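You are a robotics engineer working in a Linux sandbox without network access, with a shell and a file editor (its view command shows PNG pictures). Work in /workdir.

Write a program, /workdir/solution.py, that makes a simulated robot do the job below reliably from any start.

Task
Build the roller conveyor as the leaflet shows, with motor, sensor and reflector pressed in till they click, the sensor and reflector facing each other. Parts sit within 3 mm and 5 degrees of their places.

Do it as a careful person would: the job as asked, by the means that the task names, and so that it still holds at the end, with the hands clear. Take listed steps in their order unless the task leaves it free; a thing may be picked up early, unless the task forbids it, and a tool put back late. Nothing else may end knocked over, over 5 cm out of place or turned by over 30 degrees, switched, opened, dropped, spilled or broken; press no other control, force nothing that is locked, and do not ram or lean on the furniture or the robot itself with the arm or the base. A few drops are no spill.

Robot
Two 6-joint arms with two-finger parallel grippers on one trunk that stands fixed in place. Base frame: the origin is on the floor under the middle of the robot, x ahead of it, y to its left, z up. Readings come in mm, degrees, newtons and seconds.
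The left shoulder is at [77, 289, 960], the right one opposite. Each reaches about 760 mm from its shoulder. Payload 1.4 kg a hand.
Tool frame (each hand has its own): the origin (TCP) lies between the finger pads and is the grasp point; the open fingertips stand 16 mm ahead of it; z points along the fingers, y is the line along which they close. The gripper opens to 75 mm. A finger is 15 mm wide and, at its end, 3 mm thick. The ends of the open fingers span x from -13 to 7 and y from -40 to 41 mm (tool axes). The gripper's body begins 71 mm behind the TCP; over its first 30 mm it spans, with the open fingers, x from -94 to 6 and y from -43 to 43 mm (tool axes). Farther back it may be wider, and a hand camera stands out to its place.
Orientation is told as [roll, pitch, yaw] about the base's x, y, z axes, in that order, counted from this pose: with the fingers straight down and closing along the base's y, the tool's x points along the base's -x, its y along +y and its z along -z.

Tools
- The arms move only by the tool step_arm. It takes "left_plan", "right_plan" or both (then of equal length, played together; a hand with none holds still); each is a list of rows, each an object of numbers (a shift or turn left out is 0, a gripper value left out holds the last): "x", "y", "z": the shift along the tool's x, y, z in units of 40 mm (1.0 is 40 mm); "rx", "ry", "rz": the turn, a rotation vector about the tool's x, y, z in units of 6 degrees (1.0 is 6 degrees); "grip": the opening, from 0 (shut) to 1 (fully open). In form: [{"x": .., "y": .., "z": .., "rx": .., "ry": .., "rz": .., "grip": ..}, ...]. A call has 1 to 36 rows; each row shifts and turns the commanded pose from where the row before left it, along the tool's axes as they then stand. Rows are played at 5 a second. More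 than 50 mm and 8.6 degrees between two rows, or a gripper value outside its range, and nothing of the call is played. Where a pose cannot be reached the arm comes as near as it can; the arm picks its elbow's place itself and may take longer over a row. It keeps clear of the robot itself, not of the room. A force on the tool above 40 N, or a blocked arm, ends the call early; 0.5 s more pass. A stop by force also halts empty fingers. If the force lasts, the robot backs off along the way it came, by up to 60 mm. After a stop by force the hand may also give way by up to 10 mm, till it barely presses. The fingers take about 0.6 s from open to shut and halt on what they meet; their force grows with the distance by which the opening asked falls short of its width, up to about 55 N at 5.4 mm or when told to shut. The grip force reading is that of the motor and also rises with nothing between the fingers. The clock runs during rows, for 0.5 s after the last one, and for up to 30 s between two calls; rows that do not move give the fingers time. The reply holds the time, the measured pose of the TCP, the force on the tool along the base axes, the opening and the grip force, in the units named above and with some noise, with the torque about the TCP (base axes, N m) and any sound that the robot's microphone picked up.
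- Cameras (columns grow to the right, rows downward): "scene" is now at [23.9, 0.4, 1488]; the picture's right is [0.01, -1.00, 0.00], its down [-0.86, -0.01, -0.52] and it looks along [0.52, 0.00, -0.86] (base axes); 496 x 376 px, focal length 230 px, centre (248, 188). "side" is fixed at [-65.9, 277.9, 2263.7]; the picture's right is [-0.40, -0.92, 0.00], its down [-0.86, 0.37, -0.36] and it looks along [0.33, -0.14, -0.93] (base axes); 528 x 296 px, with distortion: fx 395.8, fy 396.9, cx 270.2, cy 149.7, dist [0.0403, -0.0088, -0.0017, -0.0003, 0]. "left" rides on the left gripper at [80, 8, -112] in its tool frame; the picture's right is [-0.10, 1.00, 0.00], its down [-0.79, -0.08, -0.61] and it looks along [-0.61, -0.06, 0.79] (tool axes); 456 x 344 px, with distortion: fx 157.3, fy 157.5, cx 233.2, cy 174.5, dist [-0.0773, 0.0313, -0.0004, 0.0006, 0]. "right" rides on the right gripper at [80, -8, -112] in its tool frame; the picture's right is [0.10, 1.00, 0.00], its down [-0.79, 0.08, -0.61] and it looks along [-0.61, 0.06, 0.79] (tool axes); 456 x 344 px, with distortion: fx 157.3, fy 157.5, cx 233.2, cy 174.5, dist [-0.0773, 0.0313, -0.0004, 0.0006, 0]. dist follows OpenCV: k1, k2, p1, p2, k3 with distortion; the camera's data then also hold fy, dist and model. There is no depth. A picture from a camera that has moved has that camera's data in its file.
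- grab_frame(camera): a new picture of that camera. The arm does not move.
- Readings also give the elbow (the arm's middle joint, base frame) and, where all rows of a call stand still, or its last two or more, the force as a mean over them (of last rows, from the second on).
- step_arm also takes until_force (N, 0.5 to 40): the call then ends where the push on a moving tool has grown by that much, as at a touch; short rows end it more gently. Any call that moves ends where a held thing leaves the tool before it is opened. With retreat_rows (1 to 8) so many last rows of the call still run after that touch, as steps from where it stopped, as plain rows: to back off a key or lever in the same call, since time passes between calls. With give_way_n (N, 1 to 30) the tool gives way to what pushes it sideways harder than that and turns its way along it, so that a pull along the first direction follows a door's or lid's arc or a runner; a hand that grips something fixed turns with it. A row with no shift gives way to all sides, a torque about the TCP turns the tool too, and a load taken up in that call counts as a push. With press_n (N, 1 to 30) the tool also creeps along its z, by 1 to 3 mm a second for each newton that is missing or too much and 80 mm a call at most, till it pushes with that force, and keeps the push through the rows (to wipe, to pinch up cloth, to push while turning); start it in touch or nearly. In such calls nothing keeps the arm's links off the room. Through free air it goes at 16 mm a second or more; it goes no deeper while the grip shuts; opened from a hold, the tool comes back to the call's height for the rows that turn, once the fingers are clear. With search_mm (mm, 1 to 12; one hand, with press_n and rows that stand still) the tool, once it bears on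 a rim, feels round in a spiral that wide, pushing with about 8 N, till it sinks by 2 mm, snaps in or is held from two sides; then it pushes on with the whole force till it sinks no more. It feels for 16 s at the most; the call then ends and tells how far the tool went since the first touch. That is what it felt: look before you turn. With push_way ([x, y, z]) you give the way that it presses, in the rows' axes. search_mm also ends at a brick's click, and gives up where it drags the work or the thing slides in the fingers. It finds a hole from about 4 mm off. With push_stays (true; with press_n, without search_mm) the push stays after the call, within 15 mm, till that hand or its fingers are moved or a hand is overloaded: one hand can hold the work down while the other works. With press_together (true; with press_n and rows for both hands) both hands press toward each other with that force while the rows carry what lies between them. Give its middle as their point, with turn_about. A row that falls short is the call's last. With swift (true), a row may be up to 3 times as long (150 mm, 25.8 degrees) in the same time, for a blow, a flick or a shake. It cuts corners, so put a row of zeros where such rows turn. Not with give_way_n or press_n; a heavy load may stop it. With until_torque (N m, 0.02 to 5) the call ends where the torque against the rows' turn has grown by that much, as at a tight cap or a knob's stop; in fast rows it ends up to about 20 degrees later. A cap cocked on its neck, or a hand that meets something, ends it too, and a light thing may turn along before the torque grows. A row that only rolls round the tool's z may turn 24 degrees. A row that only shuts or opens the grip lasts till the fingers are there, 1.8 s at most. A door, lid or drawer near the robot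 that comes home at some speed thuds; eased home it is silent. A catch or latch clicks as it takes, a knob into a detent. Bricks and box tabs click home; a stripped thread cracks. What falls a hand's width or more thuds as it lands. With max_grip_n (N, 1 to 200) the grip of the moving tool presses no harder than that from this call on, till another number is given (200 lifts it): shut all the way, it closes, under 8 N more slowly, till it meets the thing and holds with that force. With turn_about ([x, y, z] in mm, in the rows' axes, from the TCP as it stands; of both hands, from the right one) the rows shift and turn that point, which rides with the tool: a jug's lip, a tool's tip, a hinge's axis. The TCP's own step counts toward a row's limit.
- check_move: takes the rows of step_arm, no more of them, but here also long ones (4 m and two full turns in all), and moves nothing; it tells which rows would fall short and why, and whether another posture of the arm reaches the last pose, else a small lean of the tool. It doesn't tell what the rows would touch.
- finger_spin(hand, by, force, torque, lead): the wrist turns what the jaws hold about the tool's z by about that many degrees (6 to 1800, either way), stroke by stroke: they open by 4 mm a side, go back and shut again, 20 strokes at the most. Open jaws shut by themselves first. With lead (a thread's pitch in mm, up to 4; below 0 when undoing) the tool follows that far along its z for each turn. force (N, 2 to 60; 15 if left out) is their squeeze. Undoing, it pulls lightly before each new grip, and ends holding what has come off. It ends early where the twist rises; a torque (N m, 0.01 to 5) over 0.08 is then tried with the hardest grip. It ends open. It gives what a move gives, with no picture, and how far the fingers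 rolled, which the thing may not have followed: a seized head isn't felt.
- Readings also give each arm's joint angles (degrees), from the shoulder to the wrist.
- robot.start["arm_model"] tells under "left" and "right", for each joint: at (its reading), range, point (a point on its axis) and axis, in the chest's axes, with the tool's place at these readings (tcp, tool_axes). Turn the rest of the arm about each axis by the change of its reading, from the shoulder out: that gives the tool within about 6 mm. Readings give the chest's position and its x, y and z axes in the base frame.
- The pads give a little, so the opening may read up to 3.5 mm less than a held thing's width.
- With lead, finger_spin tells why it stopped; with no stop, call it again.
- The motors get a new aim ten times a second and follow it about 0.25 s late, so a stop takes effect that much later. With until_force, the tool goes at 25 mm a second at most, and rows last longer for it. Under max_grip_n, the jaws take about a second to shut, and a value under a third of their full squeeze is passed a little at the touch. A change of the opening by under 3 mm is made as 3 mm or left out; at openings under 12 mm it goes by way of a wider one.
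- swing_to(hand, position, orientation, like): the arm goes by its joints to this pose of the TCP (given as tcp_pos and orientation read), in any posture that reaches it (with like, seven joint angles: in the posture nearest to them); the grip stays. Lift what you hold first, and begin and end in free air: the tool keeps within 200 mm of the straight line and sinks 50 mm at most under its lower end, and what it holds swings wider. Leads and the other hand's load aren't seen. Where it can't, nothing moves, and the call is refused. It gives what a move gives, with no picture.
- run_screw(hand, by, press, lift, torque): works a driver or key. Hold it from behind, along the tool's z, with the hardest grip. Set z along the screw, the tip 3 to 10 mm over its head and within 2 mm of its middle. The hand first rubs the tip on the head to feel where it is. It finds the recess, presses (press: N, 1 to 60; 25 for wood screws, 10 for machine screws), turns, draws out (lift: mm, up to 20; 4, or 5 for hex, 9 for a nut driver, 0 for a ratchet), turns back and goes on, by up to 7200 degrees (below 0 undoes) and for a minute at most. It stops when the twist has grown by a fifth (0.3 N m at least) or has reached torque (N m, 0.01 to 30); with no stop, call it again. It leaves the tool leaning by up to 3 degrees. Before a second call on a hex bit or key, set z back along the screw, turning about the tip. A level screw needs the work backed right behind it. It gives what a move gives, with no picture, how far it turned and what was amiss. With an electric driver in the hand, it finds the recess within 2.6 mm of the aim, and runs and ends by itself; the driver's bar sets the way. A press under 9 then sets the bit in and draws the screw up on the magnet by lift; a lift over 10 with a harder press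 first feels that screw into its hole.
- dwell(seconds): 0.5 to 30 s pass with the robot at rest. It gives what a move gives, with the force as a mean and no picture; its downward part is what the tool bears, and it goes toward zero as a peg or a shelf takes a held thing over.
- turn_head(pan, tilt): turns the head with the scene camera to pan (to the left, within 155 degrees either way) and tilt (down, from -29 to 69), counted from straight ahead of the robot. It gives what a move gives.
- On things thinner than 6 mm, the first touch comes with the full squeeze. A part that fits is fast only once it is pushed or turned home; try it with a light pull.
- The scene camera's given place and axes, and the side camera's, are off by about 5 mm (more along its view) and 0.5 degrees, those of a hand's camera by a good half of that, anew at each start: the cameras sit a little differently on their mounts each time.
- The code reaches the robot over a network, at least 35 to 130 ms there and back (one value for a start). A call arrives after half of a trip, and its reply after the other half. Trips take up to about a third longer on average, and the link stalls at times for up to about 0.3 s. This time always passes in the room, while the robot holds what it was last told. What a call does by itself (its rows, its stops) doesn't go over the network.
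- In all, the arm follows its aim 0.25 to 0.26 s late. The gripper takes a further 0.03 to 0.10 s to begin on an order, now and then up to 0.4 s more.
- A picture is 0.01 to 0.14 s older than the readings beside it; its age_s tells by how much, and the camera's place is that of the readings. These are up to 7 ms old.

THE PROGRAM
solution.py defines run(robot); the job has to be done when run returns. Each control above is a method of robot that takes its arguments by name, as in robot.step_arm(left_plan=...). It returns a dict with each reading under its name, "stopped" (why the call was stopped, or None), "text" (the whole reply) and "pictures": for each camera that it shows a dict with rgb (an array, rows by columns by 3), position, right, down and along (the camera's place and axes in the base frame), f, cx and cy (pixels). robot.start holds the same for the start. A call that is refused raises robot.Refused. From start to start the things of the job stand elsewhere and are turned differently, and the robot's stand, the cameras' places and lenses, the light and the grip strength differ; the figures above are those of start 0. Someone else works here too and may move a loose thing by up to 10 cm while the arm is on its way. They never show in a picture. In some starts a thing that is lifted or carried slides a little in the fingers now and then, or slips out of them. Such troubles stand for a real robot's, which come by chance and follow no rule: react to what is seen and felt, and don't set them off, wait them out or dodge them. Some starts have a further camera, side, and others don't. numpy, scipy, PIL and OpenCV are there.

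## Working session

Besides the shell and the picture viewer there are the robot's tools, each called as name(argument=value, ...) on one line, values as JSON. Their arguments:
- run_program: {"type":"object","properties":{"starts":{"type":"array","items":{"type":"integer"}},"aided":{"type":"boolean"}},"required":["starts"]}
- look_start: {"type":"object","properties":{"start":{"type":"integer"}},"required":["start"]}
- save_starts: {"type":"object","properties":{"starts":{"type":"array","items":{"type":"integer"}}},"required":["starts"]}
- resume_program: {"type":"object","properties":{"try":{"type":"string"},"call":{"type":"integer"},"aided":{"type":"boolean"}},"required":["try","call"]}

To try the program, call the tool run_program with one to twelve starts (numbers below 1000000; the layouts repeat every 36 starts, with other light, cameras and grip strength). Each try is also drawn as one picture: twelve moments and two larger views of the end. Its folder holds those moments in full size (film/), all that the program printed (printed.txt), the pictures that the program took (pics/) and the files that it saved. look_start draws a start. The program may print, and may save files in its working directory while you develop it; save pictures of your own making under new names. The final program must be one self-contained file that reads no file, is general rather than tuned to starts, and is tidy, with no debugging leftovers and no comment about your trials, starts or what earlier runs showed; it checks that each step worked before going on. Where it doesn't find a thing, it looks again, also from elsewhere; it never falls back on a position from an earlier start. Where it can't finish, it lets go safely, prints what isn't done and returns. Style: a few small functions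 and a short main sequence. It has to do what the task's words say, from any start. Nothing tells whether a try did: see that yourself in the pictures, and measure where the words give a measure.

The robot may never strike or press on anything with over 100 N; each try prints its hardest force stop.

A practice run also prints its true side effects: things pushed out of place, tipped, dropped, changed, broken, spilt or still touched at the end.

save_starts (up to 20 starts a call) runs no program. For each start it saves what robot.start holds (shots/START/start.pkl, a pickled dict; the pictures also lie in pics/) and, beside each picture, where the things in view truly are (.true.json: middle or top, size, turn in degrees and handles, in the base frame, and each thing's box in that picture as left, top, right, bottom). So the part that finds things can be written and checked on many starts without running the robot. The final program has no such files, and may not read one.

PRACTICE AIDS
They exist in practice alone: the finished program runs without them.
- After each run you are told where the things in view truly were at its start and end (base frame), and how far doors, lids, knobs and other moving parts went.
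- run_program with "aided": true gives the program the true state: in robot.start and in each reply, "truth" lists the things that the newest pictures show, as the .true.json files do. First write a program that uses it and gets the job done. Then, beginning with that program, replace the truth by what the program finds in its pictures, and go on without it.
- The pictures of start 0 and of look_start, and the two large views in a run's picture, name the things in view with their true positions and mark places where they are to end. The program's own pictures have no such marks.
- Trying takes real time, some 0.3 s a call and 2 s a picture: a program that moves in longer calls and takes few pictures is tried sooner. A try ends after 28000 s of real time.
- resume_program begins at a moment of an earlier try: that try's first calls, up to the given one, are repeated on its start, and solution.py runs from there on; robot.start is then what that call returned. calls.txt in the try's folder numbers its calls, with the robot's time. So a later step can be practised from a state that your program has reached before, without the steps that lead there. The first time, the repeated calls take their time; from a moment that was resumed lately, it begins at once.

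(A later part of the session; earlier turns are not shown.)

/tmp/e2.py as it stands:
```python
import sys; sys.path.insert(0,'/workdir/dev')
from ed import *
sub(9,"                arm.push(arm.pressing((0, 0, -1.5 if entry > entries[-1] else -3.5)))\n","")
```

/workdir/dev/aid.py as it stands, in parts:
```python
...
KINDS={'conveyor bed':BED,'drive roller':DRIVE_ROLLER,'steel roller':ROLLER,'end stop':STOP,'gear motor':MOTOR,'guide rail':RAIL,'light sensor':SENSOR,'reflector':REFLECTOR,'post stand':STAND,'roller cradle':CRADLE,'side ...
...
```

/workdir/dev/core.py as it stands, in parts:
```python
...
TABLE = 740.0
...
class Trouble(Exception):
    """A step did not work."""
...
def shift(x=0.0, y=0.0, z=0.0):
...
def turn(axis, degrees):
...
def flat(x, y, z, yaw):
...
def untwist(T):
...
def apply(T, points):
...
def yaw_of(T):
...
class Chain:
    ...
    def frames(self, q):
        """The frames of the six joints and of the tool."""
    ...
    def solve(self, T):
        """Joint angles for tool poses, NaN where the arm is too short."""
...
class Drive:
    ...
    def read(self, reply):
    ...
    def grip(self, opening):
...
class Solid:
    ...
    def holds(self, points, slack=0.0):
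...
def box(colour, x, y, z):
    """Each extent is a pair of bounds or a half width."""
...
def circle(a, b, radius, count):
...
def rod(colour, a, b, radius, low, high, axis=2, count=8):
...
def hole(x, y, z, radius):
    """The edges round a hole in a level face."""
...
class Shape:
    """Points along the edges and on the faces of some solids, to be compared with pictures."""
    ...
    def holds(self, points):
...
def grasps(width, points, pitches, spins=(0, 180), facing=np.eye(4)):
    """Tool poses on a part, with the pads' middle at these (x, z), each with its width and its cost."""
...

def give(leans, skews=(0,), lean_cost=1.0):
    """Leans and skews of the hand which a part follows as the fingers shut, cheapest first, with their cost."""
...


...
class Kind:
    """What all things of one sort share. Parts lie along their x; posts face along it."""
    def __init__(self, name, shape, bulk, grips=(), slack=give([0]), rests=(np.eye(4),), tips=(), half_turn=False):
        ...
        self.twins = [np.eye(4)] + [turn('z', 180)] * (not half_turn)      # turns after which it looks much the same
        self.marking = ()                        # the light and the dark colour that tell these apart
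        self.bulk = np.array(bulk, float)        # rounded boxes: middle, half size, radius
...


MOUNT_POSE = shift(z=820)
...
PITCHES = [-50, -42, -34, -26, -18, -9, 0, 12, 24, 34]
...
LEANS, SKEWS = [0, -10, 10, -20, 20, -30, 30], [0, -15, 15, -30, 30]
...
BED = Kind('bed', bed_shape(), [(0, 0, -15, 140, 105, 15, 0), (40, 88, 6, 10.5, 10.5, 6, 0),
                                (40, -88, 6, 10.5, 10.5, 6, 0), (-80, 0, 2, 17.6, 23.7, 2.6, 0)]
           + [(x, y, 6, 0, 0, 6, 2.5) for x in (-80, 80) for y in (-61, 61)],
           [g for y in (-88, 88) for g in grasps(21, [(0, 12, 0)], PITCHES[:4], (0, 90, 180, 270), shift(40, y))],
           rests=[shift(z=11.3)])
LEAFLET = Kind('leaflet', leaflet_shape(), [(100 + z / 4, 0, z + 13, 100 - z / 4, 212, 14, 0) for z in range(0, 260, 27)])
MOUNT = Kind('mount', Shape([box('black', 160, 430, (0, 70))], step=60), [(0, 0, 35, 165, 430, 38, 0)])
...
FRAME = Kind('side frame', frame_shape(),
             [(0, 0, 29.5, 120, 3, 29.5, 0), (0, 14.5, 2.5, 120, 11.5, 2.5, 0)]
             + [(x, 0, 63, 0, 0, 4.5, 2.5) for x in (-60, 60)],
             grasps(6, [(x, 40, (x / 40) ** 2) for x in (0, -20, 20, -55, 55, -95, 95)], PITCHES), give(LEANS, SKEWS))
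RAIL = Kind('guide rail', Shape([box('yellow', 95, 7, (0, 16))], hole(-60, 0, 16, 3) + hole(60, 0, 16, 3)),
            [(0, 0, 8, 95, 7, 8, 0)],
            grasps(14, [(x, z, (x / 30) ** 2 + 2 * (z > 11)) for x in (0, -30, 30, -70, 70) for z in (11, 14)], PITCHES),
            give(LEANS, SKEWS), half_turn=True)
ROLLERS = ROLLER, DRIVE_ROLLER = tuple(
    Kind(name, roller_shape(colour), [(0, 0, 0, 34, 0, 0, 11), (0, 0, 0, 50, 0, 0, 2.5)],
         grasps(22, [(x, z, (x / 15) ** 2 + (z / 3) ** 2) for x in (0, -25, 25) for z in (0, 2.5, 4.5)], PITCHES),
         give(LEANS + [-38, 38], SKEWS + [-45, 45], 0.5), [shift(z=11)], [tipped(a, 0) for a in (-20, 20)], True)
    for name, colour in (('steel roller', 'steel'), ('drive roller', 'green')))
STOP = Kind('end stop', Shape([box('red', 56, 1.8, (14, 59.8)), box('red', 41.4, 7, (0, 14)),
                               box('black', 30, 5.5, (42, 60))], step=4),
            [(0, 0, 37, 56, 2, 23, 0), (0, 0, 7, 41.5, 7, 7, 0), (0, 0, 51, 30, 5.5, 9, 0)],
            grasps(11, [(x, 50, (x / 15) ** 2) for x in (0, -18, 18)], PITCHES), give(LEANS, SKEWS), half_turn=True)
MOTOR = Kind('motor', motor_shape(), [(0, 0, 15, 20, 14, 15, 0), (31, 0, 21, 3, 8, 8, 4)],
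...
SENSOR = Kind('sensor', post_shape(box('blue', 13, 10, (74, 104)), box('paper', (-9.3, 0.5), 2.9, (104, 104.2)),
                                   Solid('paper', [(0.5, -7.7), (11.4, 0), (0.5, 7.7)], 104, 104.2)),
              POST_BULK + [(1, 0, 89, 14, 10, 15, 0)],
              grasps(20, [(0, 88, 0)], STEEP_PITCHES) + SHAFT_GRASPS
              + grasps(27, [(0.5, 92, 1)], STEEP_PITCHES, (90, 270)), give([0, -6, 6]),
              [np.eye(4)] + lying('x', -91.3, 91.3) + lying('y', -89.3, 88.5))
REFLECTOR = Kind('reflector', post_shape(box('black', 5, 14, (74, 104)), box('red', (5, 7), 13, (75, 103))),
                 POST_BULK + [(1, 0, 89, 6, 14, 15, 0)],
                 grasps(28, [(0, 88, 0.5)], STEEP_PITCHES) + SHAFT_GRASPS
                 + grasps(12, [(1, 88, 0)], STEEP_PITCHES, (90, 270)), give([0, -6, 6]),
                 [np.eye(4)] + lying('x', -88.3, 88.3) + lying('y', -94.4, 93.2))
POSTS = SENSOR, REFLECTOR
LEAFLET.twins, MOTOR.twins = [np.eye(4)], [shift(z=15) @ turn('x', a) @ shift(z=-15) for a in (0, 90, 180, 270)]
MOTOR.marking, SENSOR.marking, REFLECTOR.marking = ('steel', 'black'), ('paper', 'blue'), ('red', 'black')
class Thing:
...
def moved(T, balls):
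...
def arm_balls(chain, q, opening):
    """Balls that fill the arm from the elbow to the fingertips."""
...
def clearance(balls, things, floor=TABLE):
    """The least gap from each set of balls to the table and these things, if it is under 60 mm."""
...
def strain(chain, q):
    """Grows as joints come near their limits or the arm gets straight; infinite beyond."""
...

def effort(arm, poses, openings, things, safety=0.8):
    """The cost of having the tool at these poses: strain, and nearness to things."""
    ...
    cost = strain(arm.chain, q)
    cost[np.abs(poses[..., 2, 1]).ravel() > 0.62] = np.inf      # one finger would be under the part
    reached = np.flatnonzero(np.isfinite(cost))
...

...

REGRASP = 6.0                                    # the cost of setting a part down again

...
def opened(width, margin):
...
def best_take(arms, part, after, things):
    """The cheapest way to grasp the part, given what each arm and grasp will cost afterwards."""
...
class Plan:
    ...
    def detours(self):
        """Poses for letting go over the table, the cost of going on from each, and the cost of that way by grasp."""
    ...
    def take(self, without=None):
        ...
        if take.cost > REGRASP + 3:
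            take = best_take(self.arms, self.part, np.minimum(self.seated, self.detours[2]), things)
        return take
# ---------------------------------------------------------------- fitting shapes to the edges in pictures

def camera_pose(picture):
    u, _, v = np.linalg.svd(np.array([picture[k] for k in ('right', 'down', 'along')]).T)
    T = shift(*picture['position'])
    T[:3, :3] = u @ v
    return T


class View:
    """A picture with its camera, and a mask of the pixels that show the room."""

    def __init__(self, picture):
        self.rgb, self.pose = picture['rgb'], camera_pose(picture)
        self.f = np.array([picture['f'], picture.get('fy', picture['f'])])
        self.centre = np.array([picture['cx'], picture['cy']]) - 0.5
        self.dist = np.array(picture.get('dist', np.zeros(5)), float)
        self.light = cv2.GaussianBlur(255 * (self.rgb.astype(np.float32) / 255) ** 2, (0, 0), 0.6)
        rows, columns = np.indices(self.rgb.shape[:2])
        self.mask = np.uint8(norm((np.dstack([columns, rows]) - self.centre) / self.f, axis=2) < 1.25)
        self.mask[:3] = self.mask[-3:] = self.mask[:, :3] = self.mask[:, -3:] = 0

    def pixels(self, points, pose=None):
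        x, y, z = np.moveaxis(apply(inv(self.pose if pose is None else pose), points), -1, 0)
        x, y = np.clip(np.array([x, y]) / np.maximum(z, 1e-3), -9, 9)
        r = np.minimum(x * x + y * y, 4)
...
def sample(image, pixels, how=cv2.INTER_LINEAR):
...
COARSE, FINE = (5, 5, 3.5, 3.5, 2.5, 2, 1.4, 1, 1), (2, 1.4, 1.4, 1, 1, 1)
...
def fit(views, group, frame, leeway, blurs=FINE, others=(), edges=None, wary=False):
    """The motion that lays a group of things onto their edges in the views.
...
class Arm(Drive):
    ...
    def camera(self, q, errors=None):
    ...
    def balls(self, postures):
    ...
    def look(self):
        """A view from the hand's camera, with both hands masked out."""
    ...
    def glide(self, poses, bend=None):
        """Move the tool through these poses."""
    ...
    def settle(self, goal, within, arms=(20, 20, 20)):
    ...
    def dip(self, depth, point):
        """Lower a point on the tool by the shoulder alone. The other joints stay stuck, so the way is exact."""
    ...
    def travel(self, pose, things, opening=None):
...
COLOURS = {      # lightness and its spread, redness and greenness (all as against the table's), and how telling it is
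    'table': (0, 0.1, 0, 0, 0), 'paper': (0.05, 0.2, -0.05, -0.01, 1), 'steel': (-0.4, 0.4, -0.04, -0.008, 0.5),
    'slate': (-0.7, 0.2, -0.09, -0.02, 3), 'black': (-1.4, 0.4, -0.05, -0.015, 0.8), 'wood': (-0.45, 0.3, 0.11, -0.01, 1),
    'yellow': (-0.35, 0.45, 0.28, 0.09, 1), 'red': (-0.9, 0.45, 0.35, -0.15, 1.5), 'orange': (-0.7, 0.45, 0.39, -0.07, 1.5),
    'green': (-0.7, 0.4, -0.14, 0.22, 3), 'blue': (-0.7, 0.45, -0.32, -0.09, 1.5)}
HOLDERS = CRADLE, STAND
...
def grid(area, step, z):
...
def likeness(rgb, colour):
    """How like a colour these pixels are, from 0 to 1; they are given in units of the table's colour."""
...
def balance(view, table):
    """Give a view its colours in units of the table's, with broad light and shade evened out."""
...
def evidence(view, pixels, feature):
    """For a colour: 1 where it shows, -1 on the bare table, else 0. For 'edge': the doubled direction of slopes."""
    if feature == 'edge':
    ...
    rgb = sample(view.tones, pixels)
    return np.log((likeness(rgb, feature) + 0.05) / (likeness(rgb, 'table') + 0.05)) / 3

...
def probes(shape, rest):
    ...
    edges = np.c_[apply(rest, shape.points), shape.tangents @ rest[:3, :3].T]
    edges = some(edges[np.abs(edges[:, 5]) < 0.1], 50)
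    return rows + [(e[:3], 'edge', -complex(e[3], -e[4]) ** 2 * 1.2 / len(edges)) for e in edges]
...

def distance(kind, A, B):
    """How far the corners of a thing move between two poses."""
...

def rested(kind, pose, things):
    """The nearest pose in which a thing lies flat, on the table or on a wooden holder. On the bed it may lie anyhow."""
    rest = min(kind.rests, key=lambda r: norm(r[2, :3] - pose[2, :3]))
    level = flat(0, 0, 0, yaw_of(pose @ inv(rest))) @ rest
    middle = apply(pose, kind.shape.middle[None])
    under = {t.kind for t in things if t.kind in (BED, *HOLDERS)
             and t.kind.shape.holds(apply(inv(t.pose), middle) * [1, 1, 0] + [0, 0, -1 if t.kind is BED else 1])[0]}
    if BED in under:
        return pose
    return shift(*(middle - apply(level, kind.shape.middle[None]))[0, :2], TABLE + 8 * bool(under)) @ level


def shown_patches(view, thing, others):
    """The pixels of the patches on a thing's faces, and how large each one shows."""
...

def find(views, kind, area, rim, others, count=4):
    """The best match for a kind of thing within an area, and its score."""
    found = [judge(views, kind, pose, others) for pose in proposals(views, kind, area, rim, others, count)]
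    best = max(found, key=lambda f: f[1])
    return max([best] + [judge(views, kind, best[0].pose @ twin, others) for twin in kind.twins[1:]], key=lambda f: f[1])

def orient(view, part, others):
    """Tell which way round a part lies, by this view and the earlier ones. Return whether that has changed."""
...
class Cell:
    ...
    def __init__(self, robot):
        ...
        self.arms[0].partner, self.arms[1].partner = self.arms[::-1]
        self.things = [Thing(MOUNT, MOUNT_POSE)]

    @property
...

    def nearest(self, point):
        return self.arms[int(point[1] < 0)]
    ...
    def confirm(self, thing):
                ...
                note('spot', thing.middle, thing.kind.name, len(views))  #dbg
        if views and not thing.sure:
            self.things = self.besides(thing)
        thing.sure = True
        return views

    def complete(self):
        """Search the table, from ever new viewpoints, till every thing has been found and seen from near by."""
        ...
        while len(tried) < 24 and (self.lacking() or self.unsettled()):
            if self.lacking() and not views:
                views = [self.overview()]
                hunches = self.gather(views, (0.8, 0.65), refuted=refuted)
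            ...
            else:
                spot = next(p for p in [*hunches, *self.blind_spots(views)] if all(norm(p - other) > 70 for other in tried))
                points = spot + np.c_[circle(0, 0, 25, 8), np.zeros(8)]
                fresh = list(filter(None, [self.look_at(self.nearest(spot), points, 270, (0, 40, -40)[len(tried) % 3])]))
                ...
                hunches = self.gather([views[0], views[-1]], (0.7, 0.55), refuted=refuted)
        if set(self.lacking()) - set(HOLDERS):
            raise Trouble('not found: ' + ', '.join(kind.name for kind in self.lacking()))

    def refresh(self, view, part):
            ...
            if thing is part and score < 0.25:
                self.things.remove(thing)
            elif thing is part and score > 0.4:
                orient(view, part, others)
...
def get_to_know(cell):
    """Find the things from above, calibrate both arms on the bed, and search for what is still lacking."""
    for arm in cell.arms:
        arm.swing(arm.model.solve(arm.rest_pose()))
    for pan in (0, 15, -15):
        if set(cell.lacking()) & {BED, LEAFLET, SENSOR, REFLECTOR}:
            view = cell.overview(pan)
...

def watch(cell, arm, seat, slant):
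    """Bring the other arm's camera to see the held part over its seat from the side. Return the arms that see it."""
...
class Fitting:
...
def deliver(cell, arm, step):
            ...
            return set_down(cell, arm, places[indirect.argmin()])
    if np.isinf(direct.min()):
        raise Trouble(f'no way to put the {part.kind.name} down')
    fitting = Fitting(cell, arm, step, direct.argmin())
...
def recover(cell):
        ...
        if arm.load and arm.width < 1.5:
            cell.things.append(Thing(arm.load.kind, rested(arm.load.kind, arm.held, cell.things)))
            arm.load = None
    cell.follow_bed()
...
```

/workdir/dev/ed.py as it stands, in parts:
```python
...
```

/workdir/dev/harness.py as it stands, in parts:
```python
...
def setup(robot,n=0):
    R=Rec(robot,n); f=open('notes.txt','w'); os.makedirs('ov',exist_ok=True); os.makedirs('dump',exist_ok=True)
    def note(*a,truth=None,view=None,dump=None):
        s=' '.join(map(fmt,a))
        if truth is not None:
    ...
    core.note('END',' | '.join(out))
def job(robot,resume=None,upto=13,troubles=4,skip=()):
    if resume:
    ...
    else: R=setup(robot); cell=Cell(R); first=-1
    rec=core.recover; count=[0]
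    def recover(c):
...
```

```bash
cd /workdir/runs/031_start7; grep -v -e twins -e refresh -e nudge -e " view " -e close notes.txt | cut -c1-140 | head -50
```

```text
889 0s STEP 10 end stop
889 0s draw [25.9 42.8 42.8 42.7 42.7 5.4 3.3 3.2 3.3 4.2 17.9 42.8 42.8] 26.05 [-28.5 0.0 0.0]
897 1437s drawn 0 21.10 [-3.0 0.5 1.7]
898 1439s drawn 3 21.10 [-3.8 0.5 1.5]
899 1441s drawn 6 21.10 [-4.5 0.5 1.8]
900 1443s drawn 9 20.80 [-14.9 3.3 2.3]
901 1445s drawn 12 20.80 [-16.3 3.0 1.5]
902 1446s drawn 15 20.50 [-22.9 3.0 2.1]
910 1462s follow 0.94 22.48 off [-0.1 8.0 0.9]
913 1470s room [8.94] [end stop]
913 1470s take end stop 8.94 right 5 31.00
921 1485s gripped 11.20 11 [0.8 0.4 0.4 0.1 0.2 0.0]
923 1487s load 0.73 0 [0.1 -0.0 0.5 0.2 -0.2 -0.0] 11.20
923 1487s detour inf 8.83
926 1498s load 0.76 0 [-0.0 -0.0 -0.2 0.1 0.4 -0.0] 11.20
928 1502s down 2 [0.3 0.8 1.4 0.2 -0.1 -0.1]
929 1504s down 6 [0.1 1.0 1.6 0.2 0.0 0.0]
938 1526s room [2.93] [end stop]
938 1526s take end stop 2.93 left 18 31.00
946 1540s gripped 11.20 11 [-0.2 -0.3 1.6 0.2 -0.2 -0.2]
948 1542s load 0.67 0 [-0.4 -0.0 -0.2 -0.1 0.9 0.0] 11.20
950 1556s watch 6.64 316.44 67.84
953 1565s bed [-1.1 -1.9 45.7 -0.6 0.3 0.3] true [105.0 1.2 100.7] err [-0.5 -0.3 1.3]
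954 1565s load 0.71 0 [-0.6 -0.0 -1.0 -0.1 1.0 -0.2] 11.20
954 1565s both [-0.5 -1.4 46.7 -0.7 -0.7 0.5] true [105.0 1.2 100.7] err [-0.5 -0.0 2.3]
954 1565s easiest [5.5 1.5]
956 1568s bed [4.9 3.6 42.2 -0.0 -7.2 -0.5] true [110.0 0.1 91.7] err [-0.8 -0.9 6.6]
958 1569s bed [4.9 3.9 42.4 -0.0 -7.3 -0.5] true [110.0 0.1 91.7] err [-0.4 -0.9 6.8]
960 1571s bed [4.6 5.2 47.0 0.3 -7.2 -0.0] true [111.0 0.1 96.7] err [-0.4 -0.6 6.3]
962 1572s bed [4.3 3.1 44.6 -0.4 -7.1 -0.0] true [109.0 0.1 94.7] err [-0.2 -0.5 6.0]
962 1572s aimed [-0.2 0.3 1.3 -0.9 -1.3 0.0] [0.3 0.0 1.0] 4
963 1574s dipped 38 [4.1 1.6 36.2 -1.1 -7.0 0.1]
964 1576s leant [-1.0 0.6 32.0 0.2 -8.0 -0.1]
965 1578s leant [-2.7 2.7 33.0 0.7 -0.2 0.2]
967 1579s bed [-3.2 3.0 31.8 1.1 -0.3 0.2] true [108.1 4.1 84.7] err [-0.1 -0.5 3.4]
969 1587s bed [-2.1 4.2 33.8 1.6 -0.9 0.3] true [109.1 3.1 85.7] err [-0.1 -0.2 4.4]
969 1587s rubbed 32 [-2.1 4.2 33.8 1.6 -0.9 0.3]
971 1590s watch 12.53 316.51 55.95
974 1596s bed [-2.1 3.0 47.5 1.8 -0.9 0.4] true [108.1 3.1 98.7] err [-0.5 -0.3 5.1]
975 1596s load 0.69 0 [1.0 -0.1 1.6 0.1 -0.0 0.2] 11.20
975 1596s both [-0.8 3.0 45.9 1.9 -0.8 0.1] true [108.1 3.1 98.7] err [-0.3 -1.3 3.5]
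975 1596s easiest [6.7 1.9]
977 1599s bed [-4.6 5.9 51.7 3.4 7.6 0.7] true [110.1 3.1 96.7] err [-0.1 -1.9 11.0]
978 1599s load 0.69 0 [-0.7 -0.0 0.7 0.2 -2.5 0.1] 11.20
978 1599s both [-7.5 5.9 51.4 3.6 10.1 0.8] true [110.1 3.1 96.7] err [-0.0 -0.4 10.5]
980 1601s bed [-4.3 2.3 47.9 2.9 9.3 0.7] true [107.0 0.1 93.7] err [-0.3 -0.2 10.1]
982 1602s bed [-2.5 3.5 46.5 3.2 8.8 0.7] true [109.0 -1.9 92.7] err [-1.2 0.3 9.7]
984 1603s bed [-2.6 3.4 46.4 3.2 8.8 0.6] true [109.0 -0.9 92.7] err [-1.2 -0.6 9.6]
986 1604s bed [-2.7 3.3 46.2 3.1 8.8 0.6] true [108.0 -0.9 92.7] err [-0.3 -0.5 9.4]
988 1606s bed [-3.4 3.4 45.7 3.2 9.0 0.1] true [108.0 -0.9 92.7] err [-0.3 0.0 8.8]
```

```bash
cd /workdir/runs/031_start7; grep -v -e twins -e refresh -e nudge -e " view " -e close notes.txt | cut -c1-140 | tail -n +51 | grep -v " bed " | head -30; grep -E "^(96[1-6]) " trace.txt | cut -c1-150
```

```text
990 1607s aimed [-0.9 0.1 0.9 -1.2 2.1 0.1] [0.3 -0.0 1.0] 7
991 1609s dipped 38 [-3.9 1.2 34.8 2.3 9.2 0.0]
992 1611s leant [0.7 0.6 30.9 0.2 8.5 0.2]
993 1613s leant [1.1 -0.0 23.3 0.0 0.7 0.0]
998 1616s load 0.68 0 [-0.4 -0.0 -2.0 0.2 0.4 -0.1] 11.20
998 1616s both [0.5 1.5 24.6 0.6 0.0 0.1] true [108.0 0.1 79.7] err [-0.9 -0.4 1.2]
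1000 1617s aimed [-0.0 -0.0 0.1 -0.2 -0.0 -0.0] [0.3 0.0 1.0] 2
1001 1619s dipped 17 [0.1 -1.1 10.8 -0.6 0.1 0.1]
1006 1623s centre [2.2 -0.1] [1.7 -0.7] 0.67
1010 1625s centre [1.3 0.0] [1.1 -0.6] 0.65
1012 1625s load 0.66 0 [-0.1 -0.0 1.1 0.0 -0.9 -0.1] 11.20
1012 1625s both [-1.7 -0.2 1.6 -0.3 1.2 0.2] true [107.0 0.1 56.7] err [-0.9 1.2 1.2]
1012 1625s seated 2.22 2.64 1.58 2.74
1017 1631s check True 0.67 0 [0.5 -0.8 -0.0 -0.8 -0.2 -0.0] true [106.0 0.1 55.7] err [0.4 0.4 0.6]
1023 1647s END motor 0.1,-1.1,-0.3 y-179 t0 |  frame 0.0,0.5,-0.1 y0 t0 |  frame 1.0,0.5,-0.1 y0 t0 | roller 1.0,-0.6,-0.3 y0 t15 | roller 1
961 l 3 q 2.06 65.00 -51.90 -10.70 -27.60 89.80 lag 0.04 -2.23 1.04 -0.71 0.17 -0.35 bias 0.04 -0.72 0.50 -0.66 -0.37 0.17 F [11.1, 1.9, -0.1] w 11.2
963 l 5 q 2.06 65.81 -51.48 -11.36 -27.64 89.92 lag 0.04 1.46 0.06 -0.19 -0.47 0.06 bias 0.04 -0.73 0.43 -0.66 -0.39 0.17 F [-1.0, -1.1, 0.9] w 11.2
964 l 7 q 3.00 63.44 -45.42 -15.72 -28.67 88.66 lag 0.77 -2.00 0.70 -0.79 -0.92 -0.43 bias 0.04 -0.73 0.43 -0.66 -0.39 0.17 F [9.5, 0.5, -1.2] w 11.2
965 l 7 q 0.37 61.61 -45.73 -15.65 -20.82 91.97 lag -0.48 -1.52 -0.56 0.34 0.42 0.47 bias 0.04 -0.73 0.43 -0.66 -0.39 0.17 F [6.4, 1.5, -0.9] w 11.2
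966 l 5 q 0.37 61.51 -45.03 -16.15 -20.83 91.98 lag 0.04 1.58 -0.27 -0.16 -0.39 0.17 bias 0.04 -0.73 0.43 -0.66 -0.39 0.17 F [5.5, -0.1, 3.6] w 11.2
```

```bash
cd /workdir/dev; cat > fr9.py <<'EOF'
from e2 import *
cell,i,n=pickle.load(open('../runs/030_start7/step10.pkl','rb')); m=cell.arms[0].model
rows=[]
for d in glob.glob('../runs/0[23][90]*'):
    N={int(l.split()[0])for l in open(d+'/notes.txt') if l.split()[2]=='nudge'}; last={}
    for l in open(d+'/trace.txt'):
        p=l.split()
        if not l[0].isdigit(): continue
        q=np.array(p[4:10],float); lag=np.array(p[11:17],float)
        if int(p[0]) in N and p[1] in last: rows.append(np.r_[norm(m.frames(q)[3,:2,3]-m.base[:2]),q-last[p[1]],lag])
        last[p[1]]=q
R=np.array(rows); print(len(R))
for lo,hi in((200,300),(300,360),(360,420),(420,460),(460,490),(490,560)):
    s=R[(R[:,0]>lo)&(R[:,0]<=hi)]; o=[]
    for j in range(6):
        a,b=s[s[:,1+j]>.15,7+j],s[s[:,1+j]<-.15,7+j]
        o.append(f'{(np.median(a)-np.median(b))/2:.2f}/{(np.median(a)+np.median(b))/2:+.2f}')
    print(lo,hi,len(s),*o)
EOF
python fr9.py 2>/dev/null
```

```text
2032
200 300 266 0.51/-0.06 1.05/-0.03 0.07/+0.05 0.42/-1.06 0.85/+0.04 0.63/-0.07
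300 360 89 nan/+nan 1.29/-0.33 0.11/+0.00 0.43/-0.67 0.72/+0.08 0.53/+0.00
360 420 186 0.45/+0.16 1.34/-0.49 -0.05/-0.14 0.86/+0.01 0.73/+0.09 0.50/-0.00
420 460 312 0.73/+0.18 1.38/-0.52 -0.07/-0.06 0.71/-0.12 0.70/+0.00 0.53/+0.01
460 490 489 nan/+nan 1.44/-0.56 0.01/+0.02 0.59/-0.22 0.68/+0.00 0.55/-0.03
490 560 686 0.61/+0.05 1.33/-0.64 -0.02/-0.06 0.49/-0.36 0.67/+0.01 0.55/+0.00
```

```bash
cd /workdir/dev; ./E <<'EOF'
between(9,"        offsets = inv(roll) @ shift(ends","    def drop_in(self):",'''        offsets = inv(roll) @ shift(ends * [-4, 3.3, 2]) @ turn('y', ends * [1, 1, 0] * self.step.tilt) @ roll
        start, *onward = offsets[self.easiest(offsets[:, 0], entry)]
        self.dip(start, entry + 6, 8)
        for offset, height in zip(onward, (entry - 1, entry - 8)):
            arm.glide([shift(z=height) @ self.seat @ offset @ inv(arm.hold)], 0)
            note('leant', self.offset())  #dbg
        if not self.passed(entry - 1):
            arm.dip(5, self.seat[:3, 3])

''')
EOF
cp -r ../src /tmp/src_031; cat draw.py | head -30
```

```text
from core import *
def draw(view,group,others=(),s=3,crop=True,gamma=.7,m=10,edges=None):
    im=cv2.resize((255*(view.rgb/255)**gamma).astype(np.uint8),None,fx=s,fy=s,interpolation=cv2.INTER_CUBIC); U=[]
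    for t in group:
        e=visible_edges(view,[t],[o for o in list(group)+list(others) if o is not t])
        if not len(e.points): continue
        M=match(view,e,np.eye(4),t.pose,1); uv=view.pixels(e.points); U.append(uv)
        tr=M.weights/np.maximum(M.weights.max(),1e-9)
        for p,k,sz in zip(uv,M.weights,e.sizes):
            c=np.round((p+.5)*s-.5).astype(int)
            im[c[1]:c[1]+2,c[0]:c[0]+2]=(0,255,0) if k>.2*sz else (255,0,255)
    if crop and U:
        U=np.concatenate(U); lo=np.maximum(U.min(0)-m,0)*s; hi=(U.max(0)+m)*s
        im=im[int(lo[1]):int(hi[1]),int(lo[0]):int(hi[0])]
    return np.ascontiguousarray(im)
```

```bash
cd /workdir/dev; ./E <<'EOF'
# shapes
sub(3,"        self.marking = ()  ","        self.falls = []                          # further poses in which it may lie after a fall\n        self.marking = ()  ")
sub(3,"def give(leans,",'''def sideways(width, height, points, sides=(-90, 90)):
    """Grasps on the top and the bottom of a part that has fallen on its side."""
    return [g for side in sides for g in grasps(width, points, PITCHES, facing=shift(z=height) @ turn('x', side))]


def give(leans,''')
sub(3,"for x in (0, -20, 20, -55, 55, -95, 95)], PITCHES), give(LEANS, SKEWS))",
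"""for x in (0, -20, 20, -55, 55, -95, 95)], PITCHES)
             + sideways(5, 2.5, [(-30, 17, 0), (30, 17, 0)], [-90])
             + sideways(58.3, 29, [(x, z, z / 2) for x in (-20, 20) for z in (2, 6)], [90])
             + grasps(64.5, [(-20, 9.5, 4), (20, 9.5, 4)], PITCHES, facing=shift(0, 15, 30.6) @ turn('x', 113.3)), give(LEANS, SKEWS))""")
sub(3,"for z in (11, 14)], PITCHES),\n","for z in (11, 14)], PITCHES)\n            + sideways(16, 8, [(-45, 3, 0), (45, 3, 0)]),\n")
sub(3,"for x in (0, -18, 18)], PITCHES), give(LEANS, SKEWS), half_turn=True)",
"""for x in (0, -18, 18)], PITCHES) + grasps(3.6, [(-47, 50, 9), (47, 50, 9)], PITCHES)
            + sideways(60, 30, [(-21, 3, 0), (21, 3, 0)]), give(LEANS, SKEWS), half_turn=True)""")
sub(3,"POSTS = SENSOR, REFLECTOR\n","""FRAME.falls = [shift(z=3) @ turn('x', 90), shift(z=25.9) @ turn('x', -113.3)]
STOP.falls = [shift(z=7) @ turn('x', angle) for angle in (-91.7, 91.7)]
RAIL.falls = [shift(z=7) @ turn('x', angle) for angle in (-90, 90)]
POSTS = SENSOR, REFLECTOR
""")
# finding
sub(5,"        self.light = cv2","        self.grounds = ['table']      # the colours against which things are looked for\n        self.light = cv2")
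sub(7,"""    return np.log((likeness(rgb, feature) + 0.05) / (likeness(rgb, 'table') + 0.05)) / 3""",
"""    return np.log((likeness(rgb, feature) + 0.05) / (sum(likeness(rgb, ground) for ground in view.grounds) + 0.05)) / 3""")
sub(7,"-1 on the bare table, else 0","-1 on bare ground, else 0")
between(7,"    edges = some(edges[np.abs(edges[:, 5]) < 0.1], 50)","def distance(kind",'''    edges = some(edges[np.abs(edges[:, 5]) < np.abs(edges[:, 5]).min() + 0.3], 50)
    return rows + [(e[:3], 'edge', -complex(e[3], -e[4]) ** 2 * 1.2 / len(edges)) for e in edges]


def layer(views, masks, points, feature):
    """A map of the views' mean evidence for a feature on a level grid of points."""
    total, count = 0, 1
    for view, mask in zip(views, masks):
        pixels = view.pixels(points)
        count += sample(view.mask, pixels, cv2.INTER_NEAREST)
        total += sample(mask, pixels, cv2.INTER_NEAREST) * evidence(view, pixels, feature)
    return np.complex64(total / count)


def proposals(views, masks, kind, rests, area):
    """Try a kind of thing in each of these poses, turned and shifted all over an area. Yield distinct poses, the likeliest first."""
    radius, span = kind.shape.radius, 40 if kind is LEAFLET else 90 if kind.half_turn else 180
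    step = max(4, radius / 28)
    margin = int(norm(kind.shape.corners, axis=1).max() / step) + 3
    spots, wide = grid(area, step, TABLE), grid(area + np.array([[-margin], [margin + 1]]) * step, step, TABLE)
    maps, found, chosen = functools.cache(lambda z, feature: layer(views, masks, wide + [0, 0, z + 3], feature)), [], []
    for rest in rests:
        points, features, weights = (np.array(column) for column in zip(*probes(kind.shape, rest)))
        layers = [maps(z, feature) for z, feature in zip(np.round(points[:, 2] / (1.5 * step)) * 1.5 * step, features)]
        for yaw in np.arange(-span, span, min(12, 80 * step / radius)):
            cells = np.round(apply(turn('z', yaw), points)[:, :2] / step).astype(int) + margin
            turned = np.complex64(weights * np.exp(-2j * np.radians(yaw) * (features == 'edge')))
            total = sum(values[i:i + spots.shape[0], j:j + spots.shape[1]] * weight
                        for (i, j), values, weight in zip(cells.tolist(), layers, turned)).real.copy()
            peaks = np.flatnonzero(total == cv2.dilate(total, np.ones((5, 5))))
            found += [(total.flat[i], spots.reshape(-1, 3)[i], yaw, rest) for i in peaks[np.argsort(-total.flat[peaks])[:4]]]
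    for _, spot, yaw, rest in sorted(found, key=lambda f: -f[0]):
        pose = flat(*spot, yaw) @ rest
        if all(distance(kind, pose, other) > 3 * step + 0.15 * radius for other in chosen):
            chosen.append(pose)
            yield pose


''')
between(7,"def rested(kind","def shown_patches",'''def rested(kind, pose, things):
    """The nearest pose in which a thing lies flat, on the table or on a wooden holder. On other things it may lie anyhow."""
    rest = min([*kind.rests, *kind.falls], key=lambda r: norm(r[2, :3] - pose[2, :3]))
    level = flat(0, 0, 0, yaw_of(pose @ inv(rest))) @ rest
    middle = apply(pose, kind.shape.middle[None])
    under = {t.kind for t in things if t.kind in (BED, *HOLDERS)
             and t.kind.shape.holds(apply(inv(t.pose), middle) * [1, 1, 0] + [0, 0, -1 if t.kind is BED else 1])[0]}
    level = shift(*(middle - apply(level, kind.shape.middle[None]))[0, :2], TABLE + 8 * bool(under)) @ level
    propped = distance(kind, pose, level) > 10 and clearance(moved(pose, kind.balls), things, 0) < 6
    return pose if BED in under or propped else level


''')
between(7,"def find(views, kind","    best = max(found",'''def find(views, kind, area, rim, others):
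    """The best match for a kind of thing at rest within an area, and its score."""
    masks = [unexplained(view, rim, rivals(kind, others)) for view in views]
    found = [judge(views, kind, pose, others) for pose in itertools.islice(proposals(views, masks, kind, kind.rests, area), 4)]
''')
sub(7,"def orient(view",'''def tumbles(kind, heights):
    """Poses in which a part may have come to lie after a fall, with its lowest point at one of these heights."""
    for rest in [*kind.rests, *kind.falls]:
        x, y, z = np.ptp(apply(rest, kind.shape.corners), axis=0) / 2
        slopes = [[np.degrees(np.arcsin(rise / half)) for rise in range(-36, 37, 12) if abs(rise) < 0.7 * half] for half in (x, max(y, z))]
        for pitch, roll, height in itertools.product(*slopes, heights):
            pose = turn('y', pitch) @ turn('x', roll) @ rest
            yield shift(z=height - apply(pose, kind.shape.corners)[:, 2].min()) @ pose


def find_fallen(views, kind, area, rim, others):
    """The best match for a part that may lie anyhow within an area, on or against other things, and its score."""
    bed = next(t for t in others if t.kind is BED)
    heights = (0, 11, 23, 35, 47, 59, 70) if norm(bed.middle[:2] - area.mean(0)) < 260 else (0, 8)
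    masks = [unexplained(view, rim, [t for t in rivals(kind, others) if not t.fitted and t is not bed]) for view in views]
    poses = proposals(views, masks, kind, tumbles(kind, heights), area)
    found = [(None, 0)]
    for pose in itertools.islice((p for p in itertools.islice(poses, 200) if abs(clearance(moved(p, kind.balls), others)) < 8), 16):
        thing = Thing(kind, pose)
        for blurs in (COARSE[:4], COARSE[3:7]):
            frame = thing.pose @ shift(*kind.shape.middle)
            thing.pose = fit(views, [thing], frame, (8, 8, 8, 0.1 if kind in ROLLERS else 8, 8, 8), blurs, others).motion @ thing.pose
        found.append((thing, judge(views, kind, thing.pose, others)[1] + np.mean([marking_support(v, thing, others) for v in views]) / 3))
    note('fallen', [f[1] for f in found])  #dbg
    return max(found, key=lambda f: f[1])


def orient(view''')
# cell
sub(8,"        self.things = [Thing(MOUNT, MOUNT_POSE)]\n","        self.things, self.lost = [Thing(MOUNT, MOUNT_POSE)], []\n")
sub(8,"    def nearest(self, point):","""    def lose(self, thing):
        self.things, self.lost = self.besides(thing), self.lost + [thing] * (self.mishaps > 0)

    def nearest(self, point):""")
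sub(8,"            self.things = self.besides(thing)\n        thing.sure","            self.lose(thing)\n        thing.sure")
sub(8,"                self.things.remove(thing)\n","                self.lose(thing)\n")
sub(8,"        if views and not thing.sure:","        if views and not thing.sure and thing in self.things:")
sub(8,"    def complete(self):",'''    def seek(self, kind, spot):
        """Look from several sides for a part that has fallen near a spot."""
        arm, points = self.nearest(spot), np.c_[circle(*spot[:2], 70, 8), np.full(8, TABLE + 40)]
        views = list(filter(None, [self.look_at(arm, points, 260, swivel) for swivel in (-55, 0, 55)]))
        for view in views:
            view.grounds = ['table', 'slate']
        thing, score = find_fallen(views, kind, spot[:2] + AROUND, self.rim, self.things) if views else (None, 0)
        note('seek', kind.name, score, truth=thing, seek=(views, kind, spot, self))  #dbg
        if score > 0.55:
            thing.sure = True
            self.things.append(thing)

    def complete(self):''')
sub(8,"""            if self.lacking() and not views:
""","""            while self.lost:
                thing = self.lost.pop()
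                if thing.kind in self.lacking():
                    self.seek(thing.kind, thing.middle)
            if self.lacking() and not views:
""")
sub(8,"            else:\n                spot = next(p for p","            elif not self.lacking():\n                break\n            else:\n                spot = next(p for p")
sub(8,"""        if set(self.lacking()) - set(HOLDERS):
            raise Trouble('not found""","""        for kind in set(self.lacking()) - set(HOLDERS):
            self.seek(kind, self.bed.middle)
        if set(self.lacking()) - set(HOLDERS):
            raise Trouble('not found""")
sub(9,"            cell.things.append(Thing(arm.load.kind, rested(arm.load.kind, arm.held, cell.things)))\n","            cell.lose(arm.load)\n")
sub(9,"""    for arm in cell.arms:
        if arm.pose[2, 3] < TABLE + 130:""","""    for arm in cell.arms:
        if arm.load:
            arm.load.pose = arm.held
        if arm.pose[2, 3] < TABLE + 130:""")
# hand-over
sub(4,"def effort(arm, poses, openings, things, safety=0.8):","def effort(arm, poses, openings, things, safety=0.8, slope=0.62):")
sub(4,"ravel() > 0.62] = np.inf","ravel() > slope] = np.inf")
sub(4,"REGRASP = 6.0                                    # the cost of setting a part down again","REGRASP, HAND_OVER = 6.0, 30.0                   # the costs of setting a part down again and of passing it to the other hand")
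sub(4,"""            take = best_take(self.arms, self.part, np.minimum(self.seated, self.detours[2]), things)
        return take
""",'''            take = best_take(self.arms, self.part, np.minimum(self.seated, self.detours[2]), things)
        if take.cost > HAND_OVER and self.part.kind.falls and self.part.pose[2, 2] < 0.9:
            take = min(take, best_take(self.arms, self.part, (HAND_OVER, HAND_OVER), things), key=lambda t: t.cost)
        return take

    def meeting(self, arm):
        """A pose in the air in which the other hand can best take the part from this one, and its grasp."""
        kind, other = self.part.kind, arm.partner
        x, y, z, yaw, roll = (v.ravel() for v in np.meshgrid((330, 420), (-90, 0, 90), (110, 170), range(0, 360, 20), (-55, -40, 40, 55)))
        poses = flat(x, y, TABLE + z, yaw) @ turn('x', roll)
        giving = effort(arm, poses @ inv(arm.hold), arm.width, self.things, 15, 0.85) + z / 60
        giving[clearance(moved(poses, kind.balls[::4]), self.things) < 25] = np.inf
        onward = np.minimum(self.seated, self.detours[2])[self.arms.index(other)] + kind.costs
        useful, best = np.flatnonzero(np.isfinite(onward)), (np.inf, None, None)
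        for i in np.argsort(giving)[:60]:
            if giving[i] < best[0]:
                tools, body = poses[i] @ kind.grips[useful], arm.body([arm.chain.solve(poses[i] @ inv(arm.hold))])
                cost = giving[i] + onward[useful] + effort(other, tools, 50, self.things, 15, 0.85)
                cost += strain(other.chain, other.chain.solve(tools @ shift(z=-60)))
                for j in np.flatnonzero(cost < best[0]):
                    room = clearance(arm_balls(other.chain, other.chain.solve(tools[j]), 50), [body], 0)
                    best = min(best, (cost[j] + 40 * (1 - room / 60) ** 2, i, useful[j]))
        note('meeting', best[0])  #dbg
        if np.isinf(best[0]):
            raise Trouble(f'no way to pass the {kind.name} to the other hand')
        return poses[best[1]], best[2]
''')
sub(9,"def watch(cell, arm, seat, slant):",'''def hand_over(cell, arm, plan):
    """Pass the held part to the other hand, which comes at it along its fingers."""
    part, other = arm.load, arm.partner
    pose, grasp = plan.meeting(arm)
    arm.travel(pose @ inv(arm.hold), cell.things)
    part.pose, grip = arm.held, part.kind.grips[grasp]
    other.travel(part.pose @ grip @ shift(z=-60), cell.things + [part], 50)
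    for back in (25, 0):
        view = cell.look(other)
        quality = refit([view], part, [part.pose, *part.pose @ turn('x', [-10, 10])], part.pose @ grip, (6, 6, 6, 3, 3, 3), cell.things)
        note('offered', quality, untwist(inv(arm.held) @ part.pose), view=(view, [part]))  #dbg
        if quality < 0.25:
            raise Trouble(f'the {part.kind.name} does not show in the fingers')
        other.glide([part.pose @ grip @ shift(z=-back)])
        other.settle(part.pose @ grip @ shift(z=-back), 2.5)
    other.grip(0)
    note('taken', other.width)  #dbg
    if abs(other.width - part.kind.widths[grasp]) > 3:
        giver, other, opening = other, arm, 50
    else:
        giver, opening = arm, opened(arm.width, 12)
        other.load, other.grasp, other.hold, arm.load = part, grasp, inv(grip), None
    giver.grip(opening)
    giver.glide(giver.pose @ shift(z=-np.array([20, 40, 60])))
    sight_load(cell.use(other), [cell.look(other)], cell.things, 4)


def watch(cell, arm, seat, slant):''')
sub(9,"""    if np.isinf(direct.min()):
        raise""","""    if np.isinf(direct.min()) and part.kind.falls:
        return hand_over(cell, arm, plan)
    if np.isinf(direct.min()):
        raise""")
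EOF
python - <<'EOF'
import sys; sys.path.insert(0,'/workdir/dev')
from core import *
for k in (FRAME,STOP,RAIL):
    for f in k.falls:
        c=apply(f,k.shape.corners); ex=f@k.grips; I=np.flatnonzero((ex[:,2,2]<-.9))
        print(k.name,len(k.grips),c[:,2].min().round(1),c[:,2].max().round(1),sorted({(float(k.widths[i]),round(float((ex[i]@shift(z=16))[2,3]))) for i in I if abs(ex[i,2,0])<.01}))
f=FRAME.falls[1]; c=apply(f,FRAME.shape.corners); c=c[np.abs(c[:,0])>70]; print(c[:,1].min(),c[:,1].max(),(f@FRAME.grips[-4])[:3,3])
EOF
```

```text
side frame 300 0.0 29.0 [(5.0, 12)]
side frame 300 -4.1 28.7 [(58.3, 9), (58.3, 13), (64.5, 2)]
end stop 180 -0.4 14.0 [(60.0, 1)]
end stop 180 -0.4 14.0 [(60.0, 1)]
guide rail 280 0.0 14.0 [(16.0, 2)]
guide rail 280 0.0 14.0 [(16.0, 2)]
-10.284183066637087 54.7320598392719 [20.         22.17127673 17.5196119 ]
```

```bash
cd /workdir/dev; ./E <<'EOF'
sub(3,"grasps(64.5, [(-20, 9.5, 4), (20, 9.5, 4)], PITCHES, facing=shift(0, 15, 30.6) @ turn('x', 113.3)), give(LEANS, SKEWS))","grasps(64.5, [(-20, 10, 4), (20, 10, 4)], PITCHES, facing=shift(0, 16.4, 31) @ turn('x', 110.2)),\n             give(LEANS, SKEWS))")
sub(3,"shift(z=25.9) @ turn('x', -113.3)","shift(z=26.1) @ turn('x', -110.2)")
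sub(3,"RAIL = Kind('guide rail', Shape([box('yellow', 95, 7, (0, 16))], hole(","RAIL = Kind('guide rail', Shape([box('yellow', 95, 7, (0, 16))] + [rod('hole', x, 0, 3, -0.1, 16.1) for x in (-60, 60)],\n                                hole(")
sub(3,"hole(-60, 0, 16, 3) + hole(60, 0, 16, 3)","hole(-60, 0, 16.1, 3) + hole(60, 0, 16.1, 3)")
sub(3,"('red', 'black')\n","('red', 'black')\nRAIL.marking = 'yellow', 'hole'\n")
sub(7,"'blue': (-0.7, 0.45, -0.32, -0.09, 1.5)}","'blue': (-0.7, 0.45, -0.32, -0.09, 1.5), 'hole': (-1.4, 1, 0, 0, 0)}")
sub(7,"for c in shape.colours}","for c in shape.colours if COLOURS[c][4]}")
EOF
python - <<'EOF'
s=open('harness.py').read()
s=s.replace("def note(*a,truth=None,view=None,dump=None):\n","""def note(*a,truth=None,view=None,dump=None,seek=None):
        if seek:
            V=[copy.copy(v) for v in seek[0]]
            for v in V: v.light=v.tones=None
            pickle.dump((V,*seek[1:],truth,R.truth),open(f'dump/{R.n:04d}_seek.pkl','wb'))
            a=a+(next((str((t['centre'],t['yaw'],t.get('tilt'))) for t in sorted(R.truth,key=lambda t:norm(np.array(t['centre'])-(truth.middle if truth else seek[2]))) if KINDS.get(t['name']) is seek[1]),'-'),truth.pose[2,:3] if truth else '')
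""")
s=s.replace("def job(robot,resume=None,upto=13,troubles=4,skip=()):","""def force_drops(R,steps,spread=50):
    rng=np.random.default_rng(START); insert=core.Fitting.insert; left=list(steps)
    def dropping(f):
        i=next(i for i,s in enumerate(STEPS) if s is f.step)
        if i not in left: return insert(f)
        left.remove(i); arm=f.arm
        for _ in range(50):
            P=shift(*rng.uniform(-spread,spread,2),rng.uniform(55,110))@f.seat@turn('z',rng.uniform(-30,30))
            if effort(arm,(P@inv(arm.hold))[None],75,f.cell.things,10)[0]<15 and clearance(moved(P,f.part.kind.balls),f.cell.things)>15: break
        arm.travel(P@inv(arm.hold),f.cell.things); arm.grip(75); core.note('DROP',f.part.kind.name,(inv(f.seat)@P)[:3,3]); raise Trouble('forced drop')
    core.Fitting.insert=dropping
def job(robot,resume=None,upto=13,troubles=4,skip=(),drops=()):""")
s=s.replace("    rec=core.recover; count=[0]","    if drops: force_drops(R,drops)\n    rec=core.recover; count=[0]")
open('harness.py','w').write(s)
EOF
cat > sk0.py <<'EOF'
from e2 import *
import core,time
core.note=lambda *a,**k:print(*map(fmt,a))
def views(run,calls,cell,side):
    out=[]
    for c in calls:
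        from pic import pic
        import json
        f=pic(run,c); d=json.load(open(f.replace('.png','.json'))); d=d.get('camera',d); d['rgb']=np.array(Image.open(f).convert('RGB'))
        v=View(d); arm=next(a for a in cell.arms if a.side in f); q=arm.model.solve(v.pose@inv(arm.mount)); v.pose=arm.camera(q); balance(v,arm.table); v.grounds=['table','slate']; out.append(v)
    return out
cell,i,n=pickle.load(open('../runs/030_start28/step2.pkl','rb'))
cell.things.remove(cell.loose(FRAME)[0])
V=views('030_start28',[286],cell,'left'); t0=time.time()
t,s=find_fallen(V,FRAME,np.array([470,95])+AROUND,cell.rim,cell.things); print(s,t.pose.round(2),time.time()-t0)
Image.fromarray(draw(V[0],[t],s=3,m=40)[::-1,::-1]).save('../view/a.png')
part=t; cell.things.append(t); t0=time.time(); plan=plan_for(cell,part,STEPS[2]); k=plan.take(); print(k.cost,k.arm.side,k.grasp,FRAME.widths[k.grasp],time.time()-t0)
arm=k.arm; arm.load,arm.hold,arm.width=part,inv(FRAME.grips[k.grasp]),FRAME.widths[k.grasp]
P,g=plan.meeting(arm); print(P.round(2),g,time.time()-t0,arm.chain.solve(P@inv(arm.hold)).round(),arm.partner.chain.solve(P@FRAME.grips[g]).round())
EOF
python sk0.py
```

```text
fallen [0 -0.65 -0.66 0.30 0.33 0.37 0.29 0.15 0.19 0.21 0.42 -0.75 0.11 0.39 0.14 0.37 0.29]
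0.4155407172568383 [[-9.4000e-01 -3.4000e-01  9.0000e-02  4.5735e+02]
 [ 2.2000e-01 -7.6000e-01 -6.1000e-01 -4.9840e+01]
 [ 2.7000e-01 -5.5000e-01  7.9000e-01  8.0700e+02]
 [ 0.0000e+00  0.0000e+00  0.0000e+00  1.0000e+00]] 42.6119282245636
7.7289551901487386 right 16 6.0 1.57122802734375
meeting 77.50
[[ 1.7e-01  7.5e-01 -6.3e-01  4.2e+02]
 [-9.8e-01  1.3e-01 -1.1e-01 -9.0e+01]
 [ 0.0e+00  6.4e-01  7.7e-01  8.5e+02]
 [ 0.0e+00  0.0e+00  0.0e+00  1.0e+00]] 100 6.363574266433716 [ 45.  12.  37. -83. -21.  61.] [ -45.   12.   50. -122.   -6.  -50.]
```

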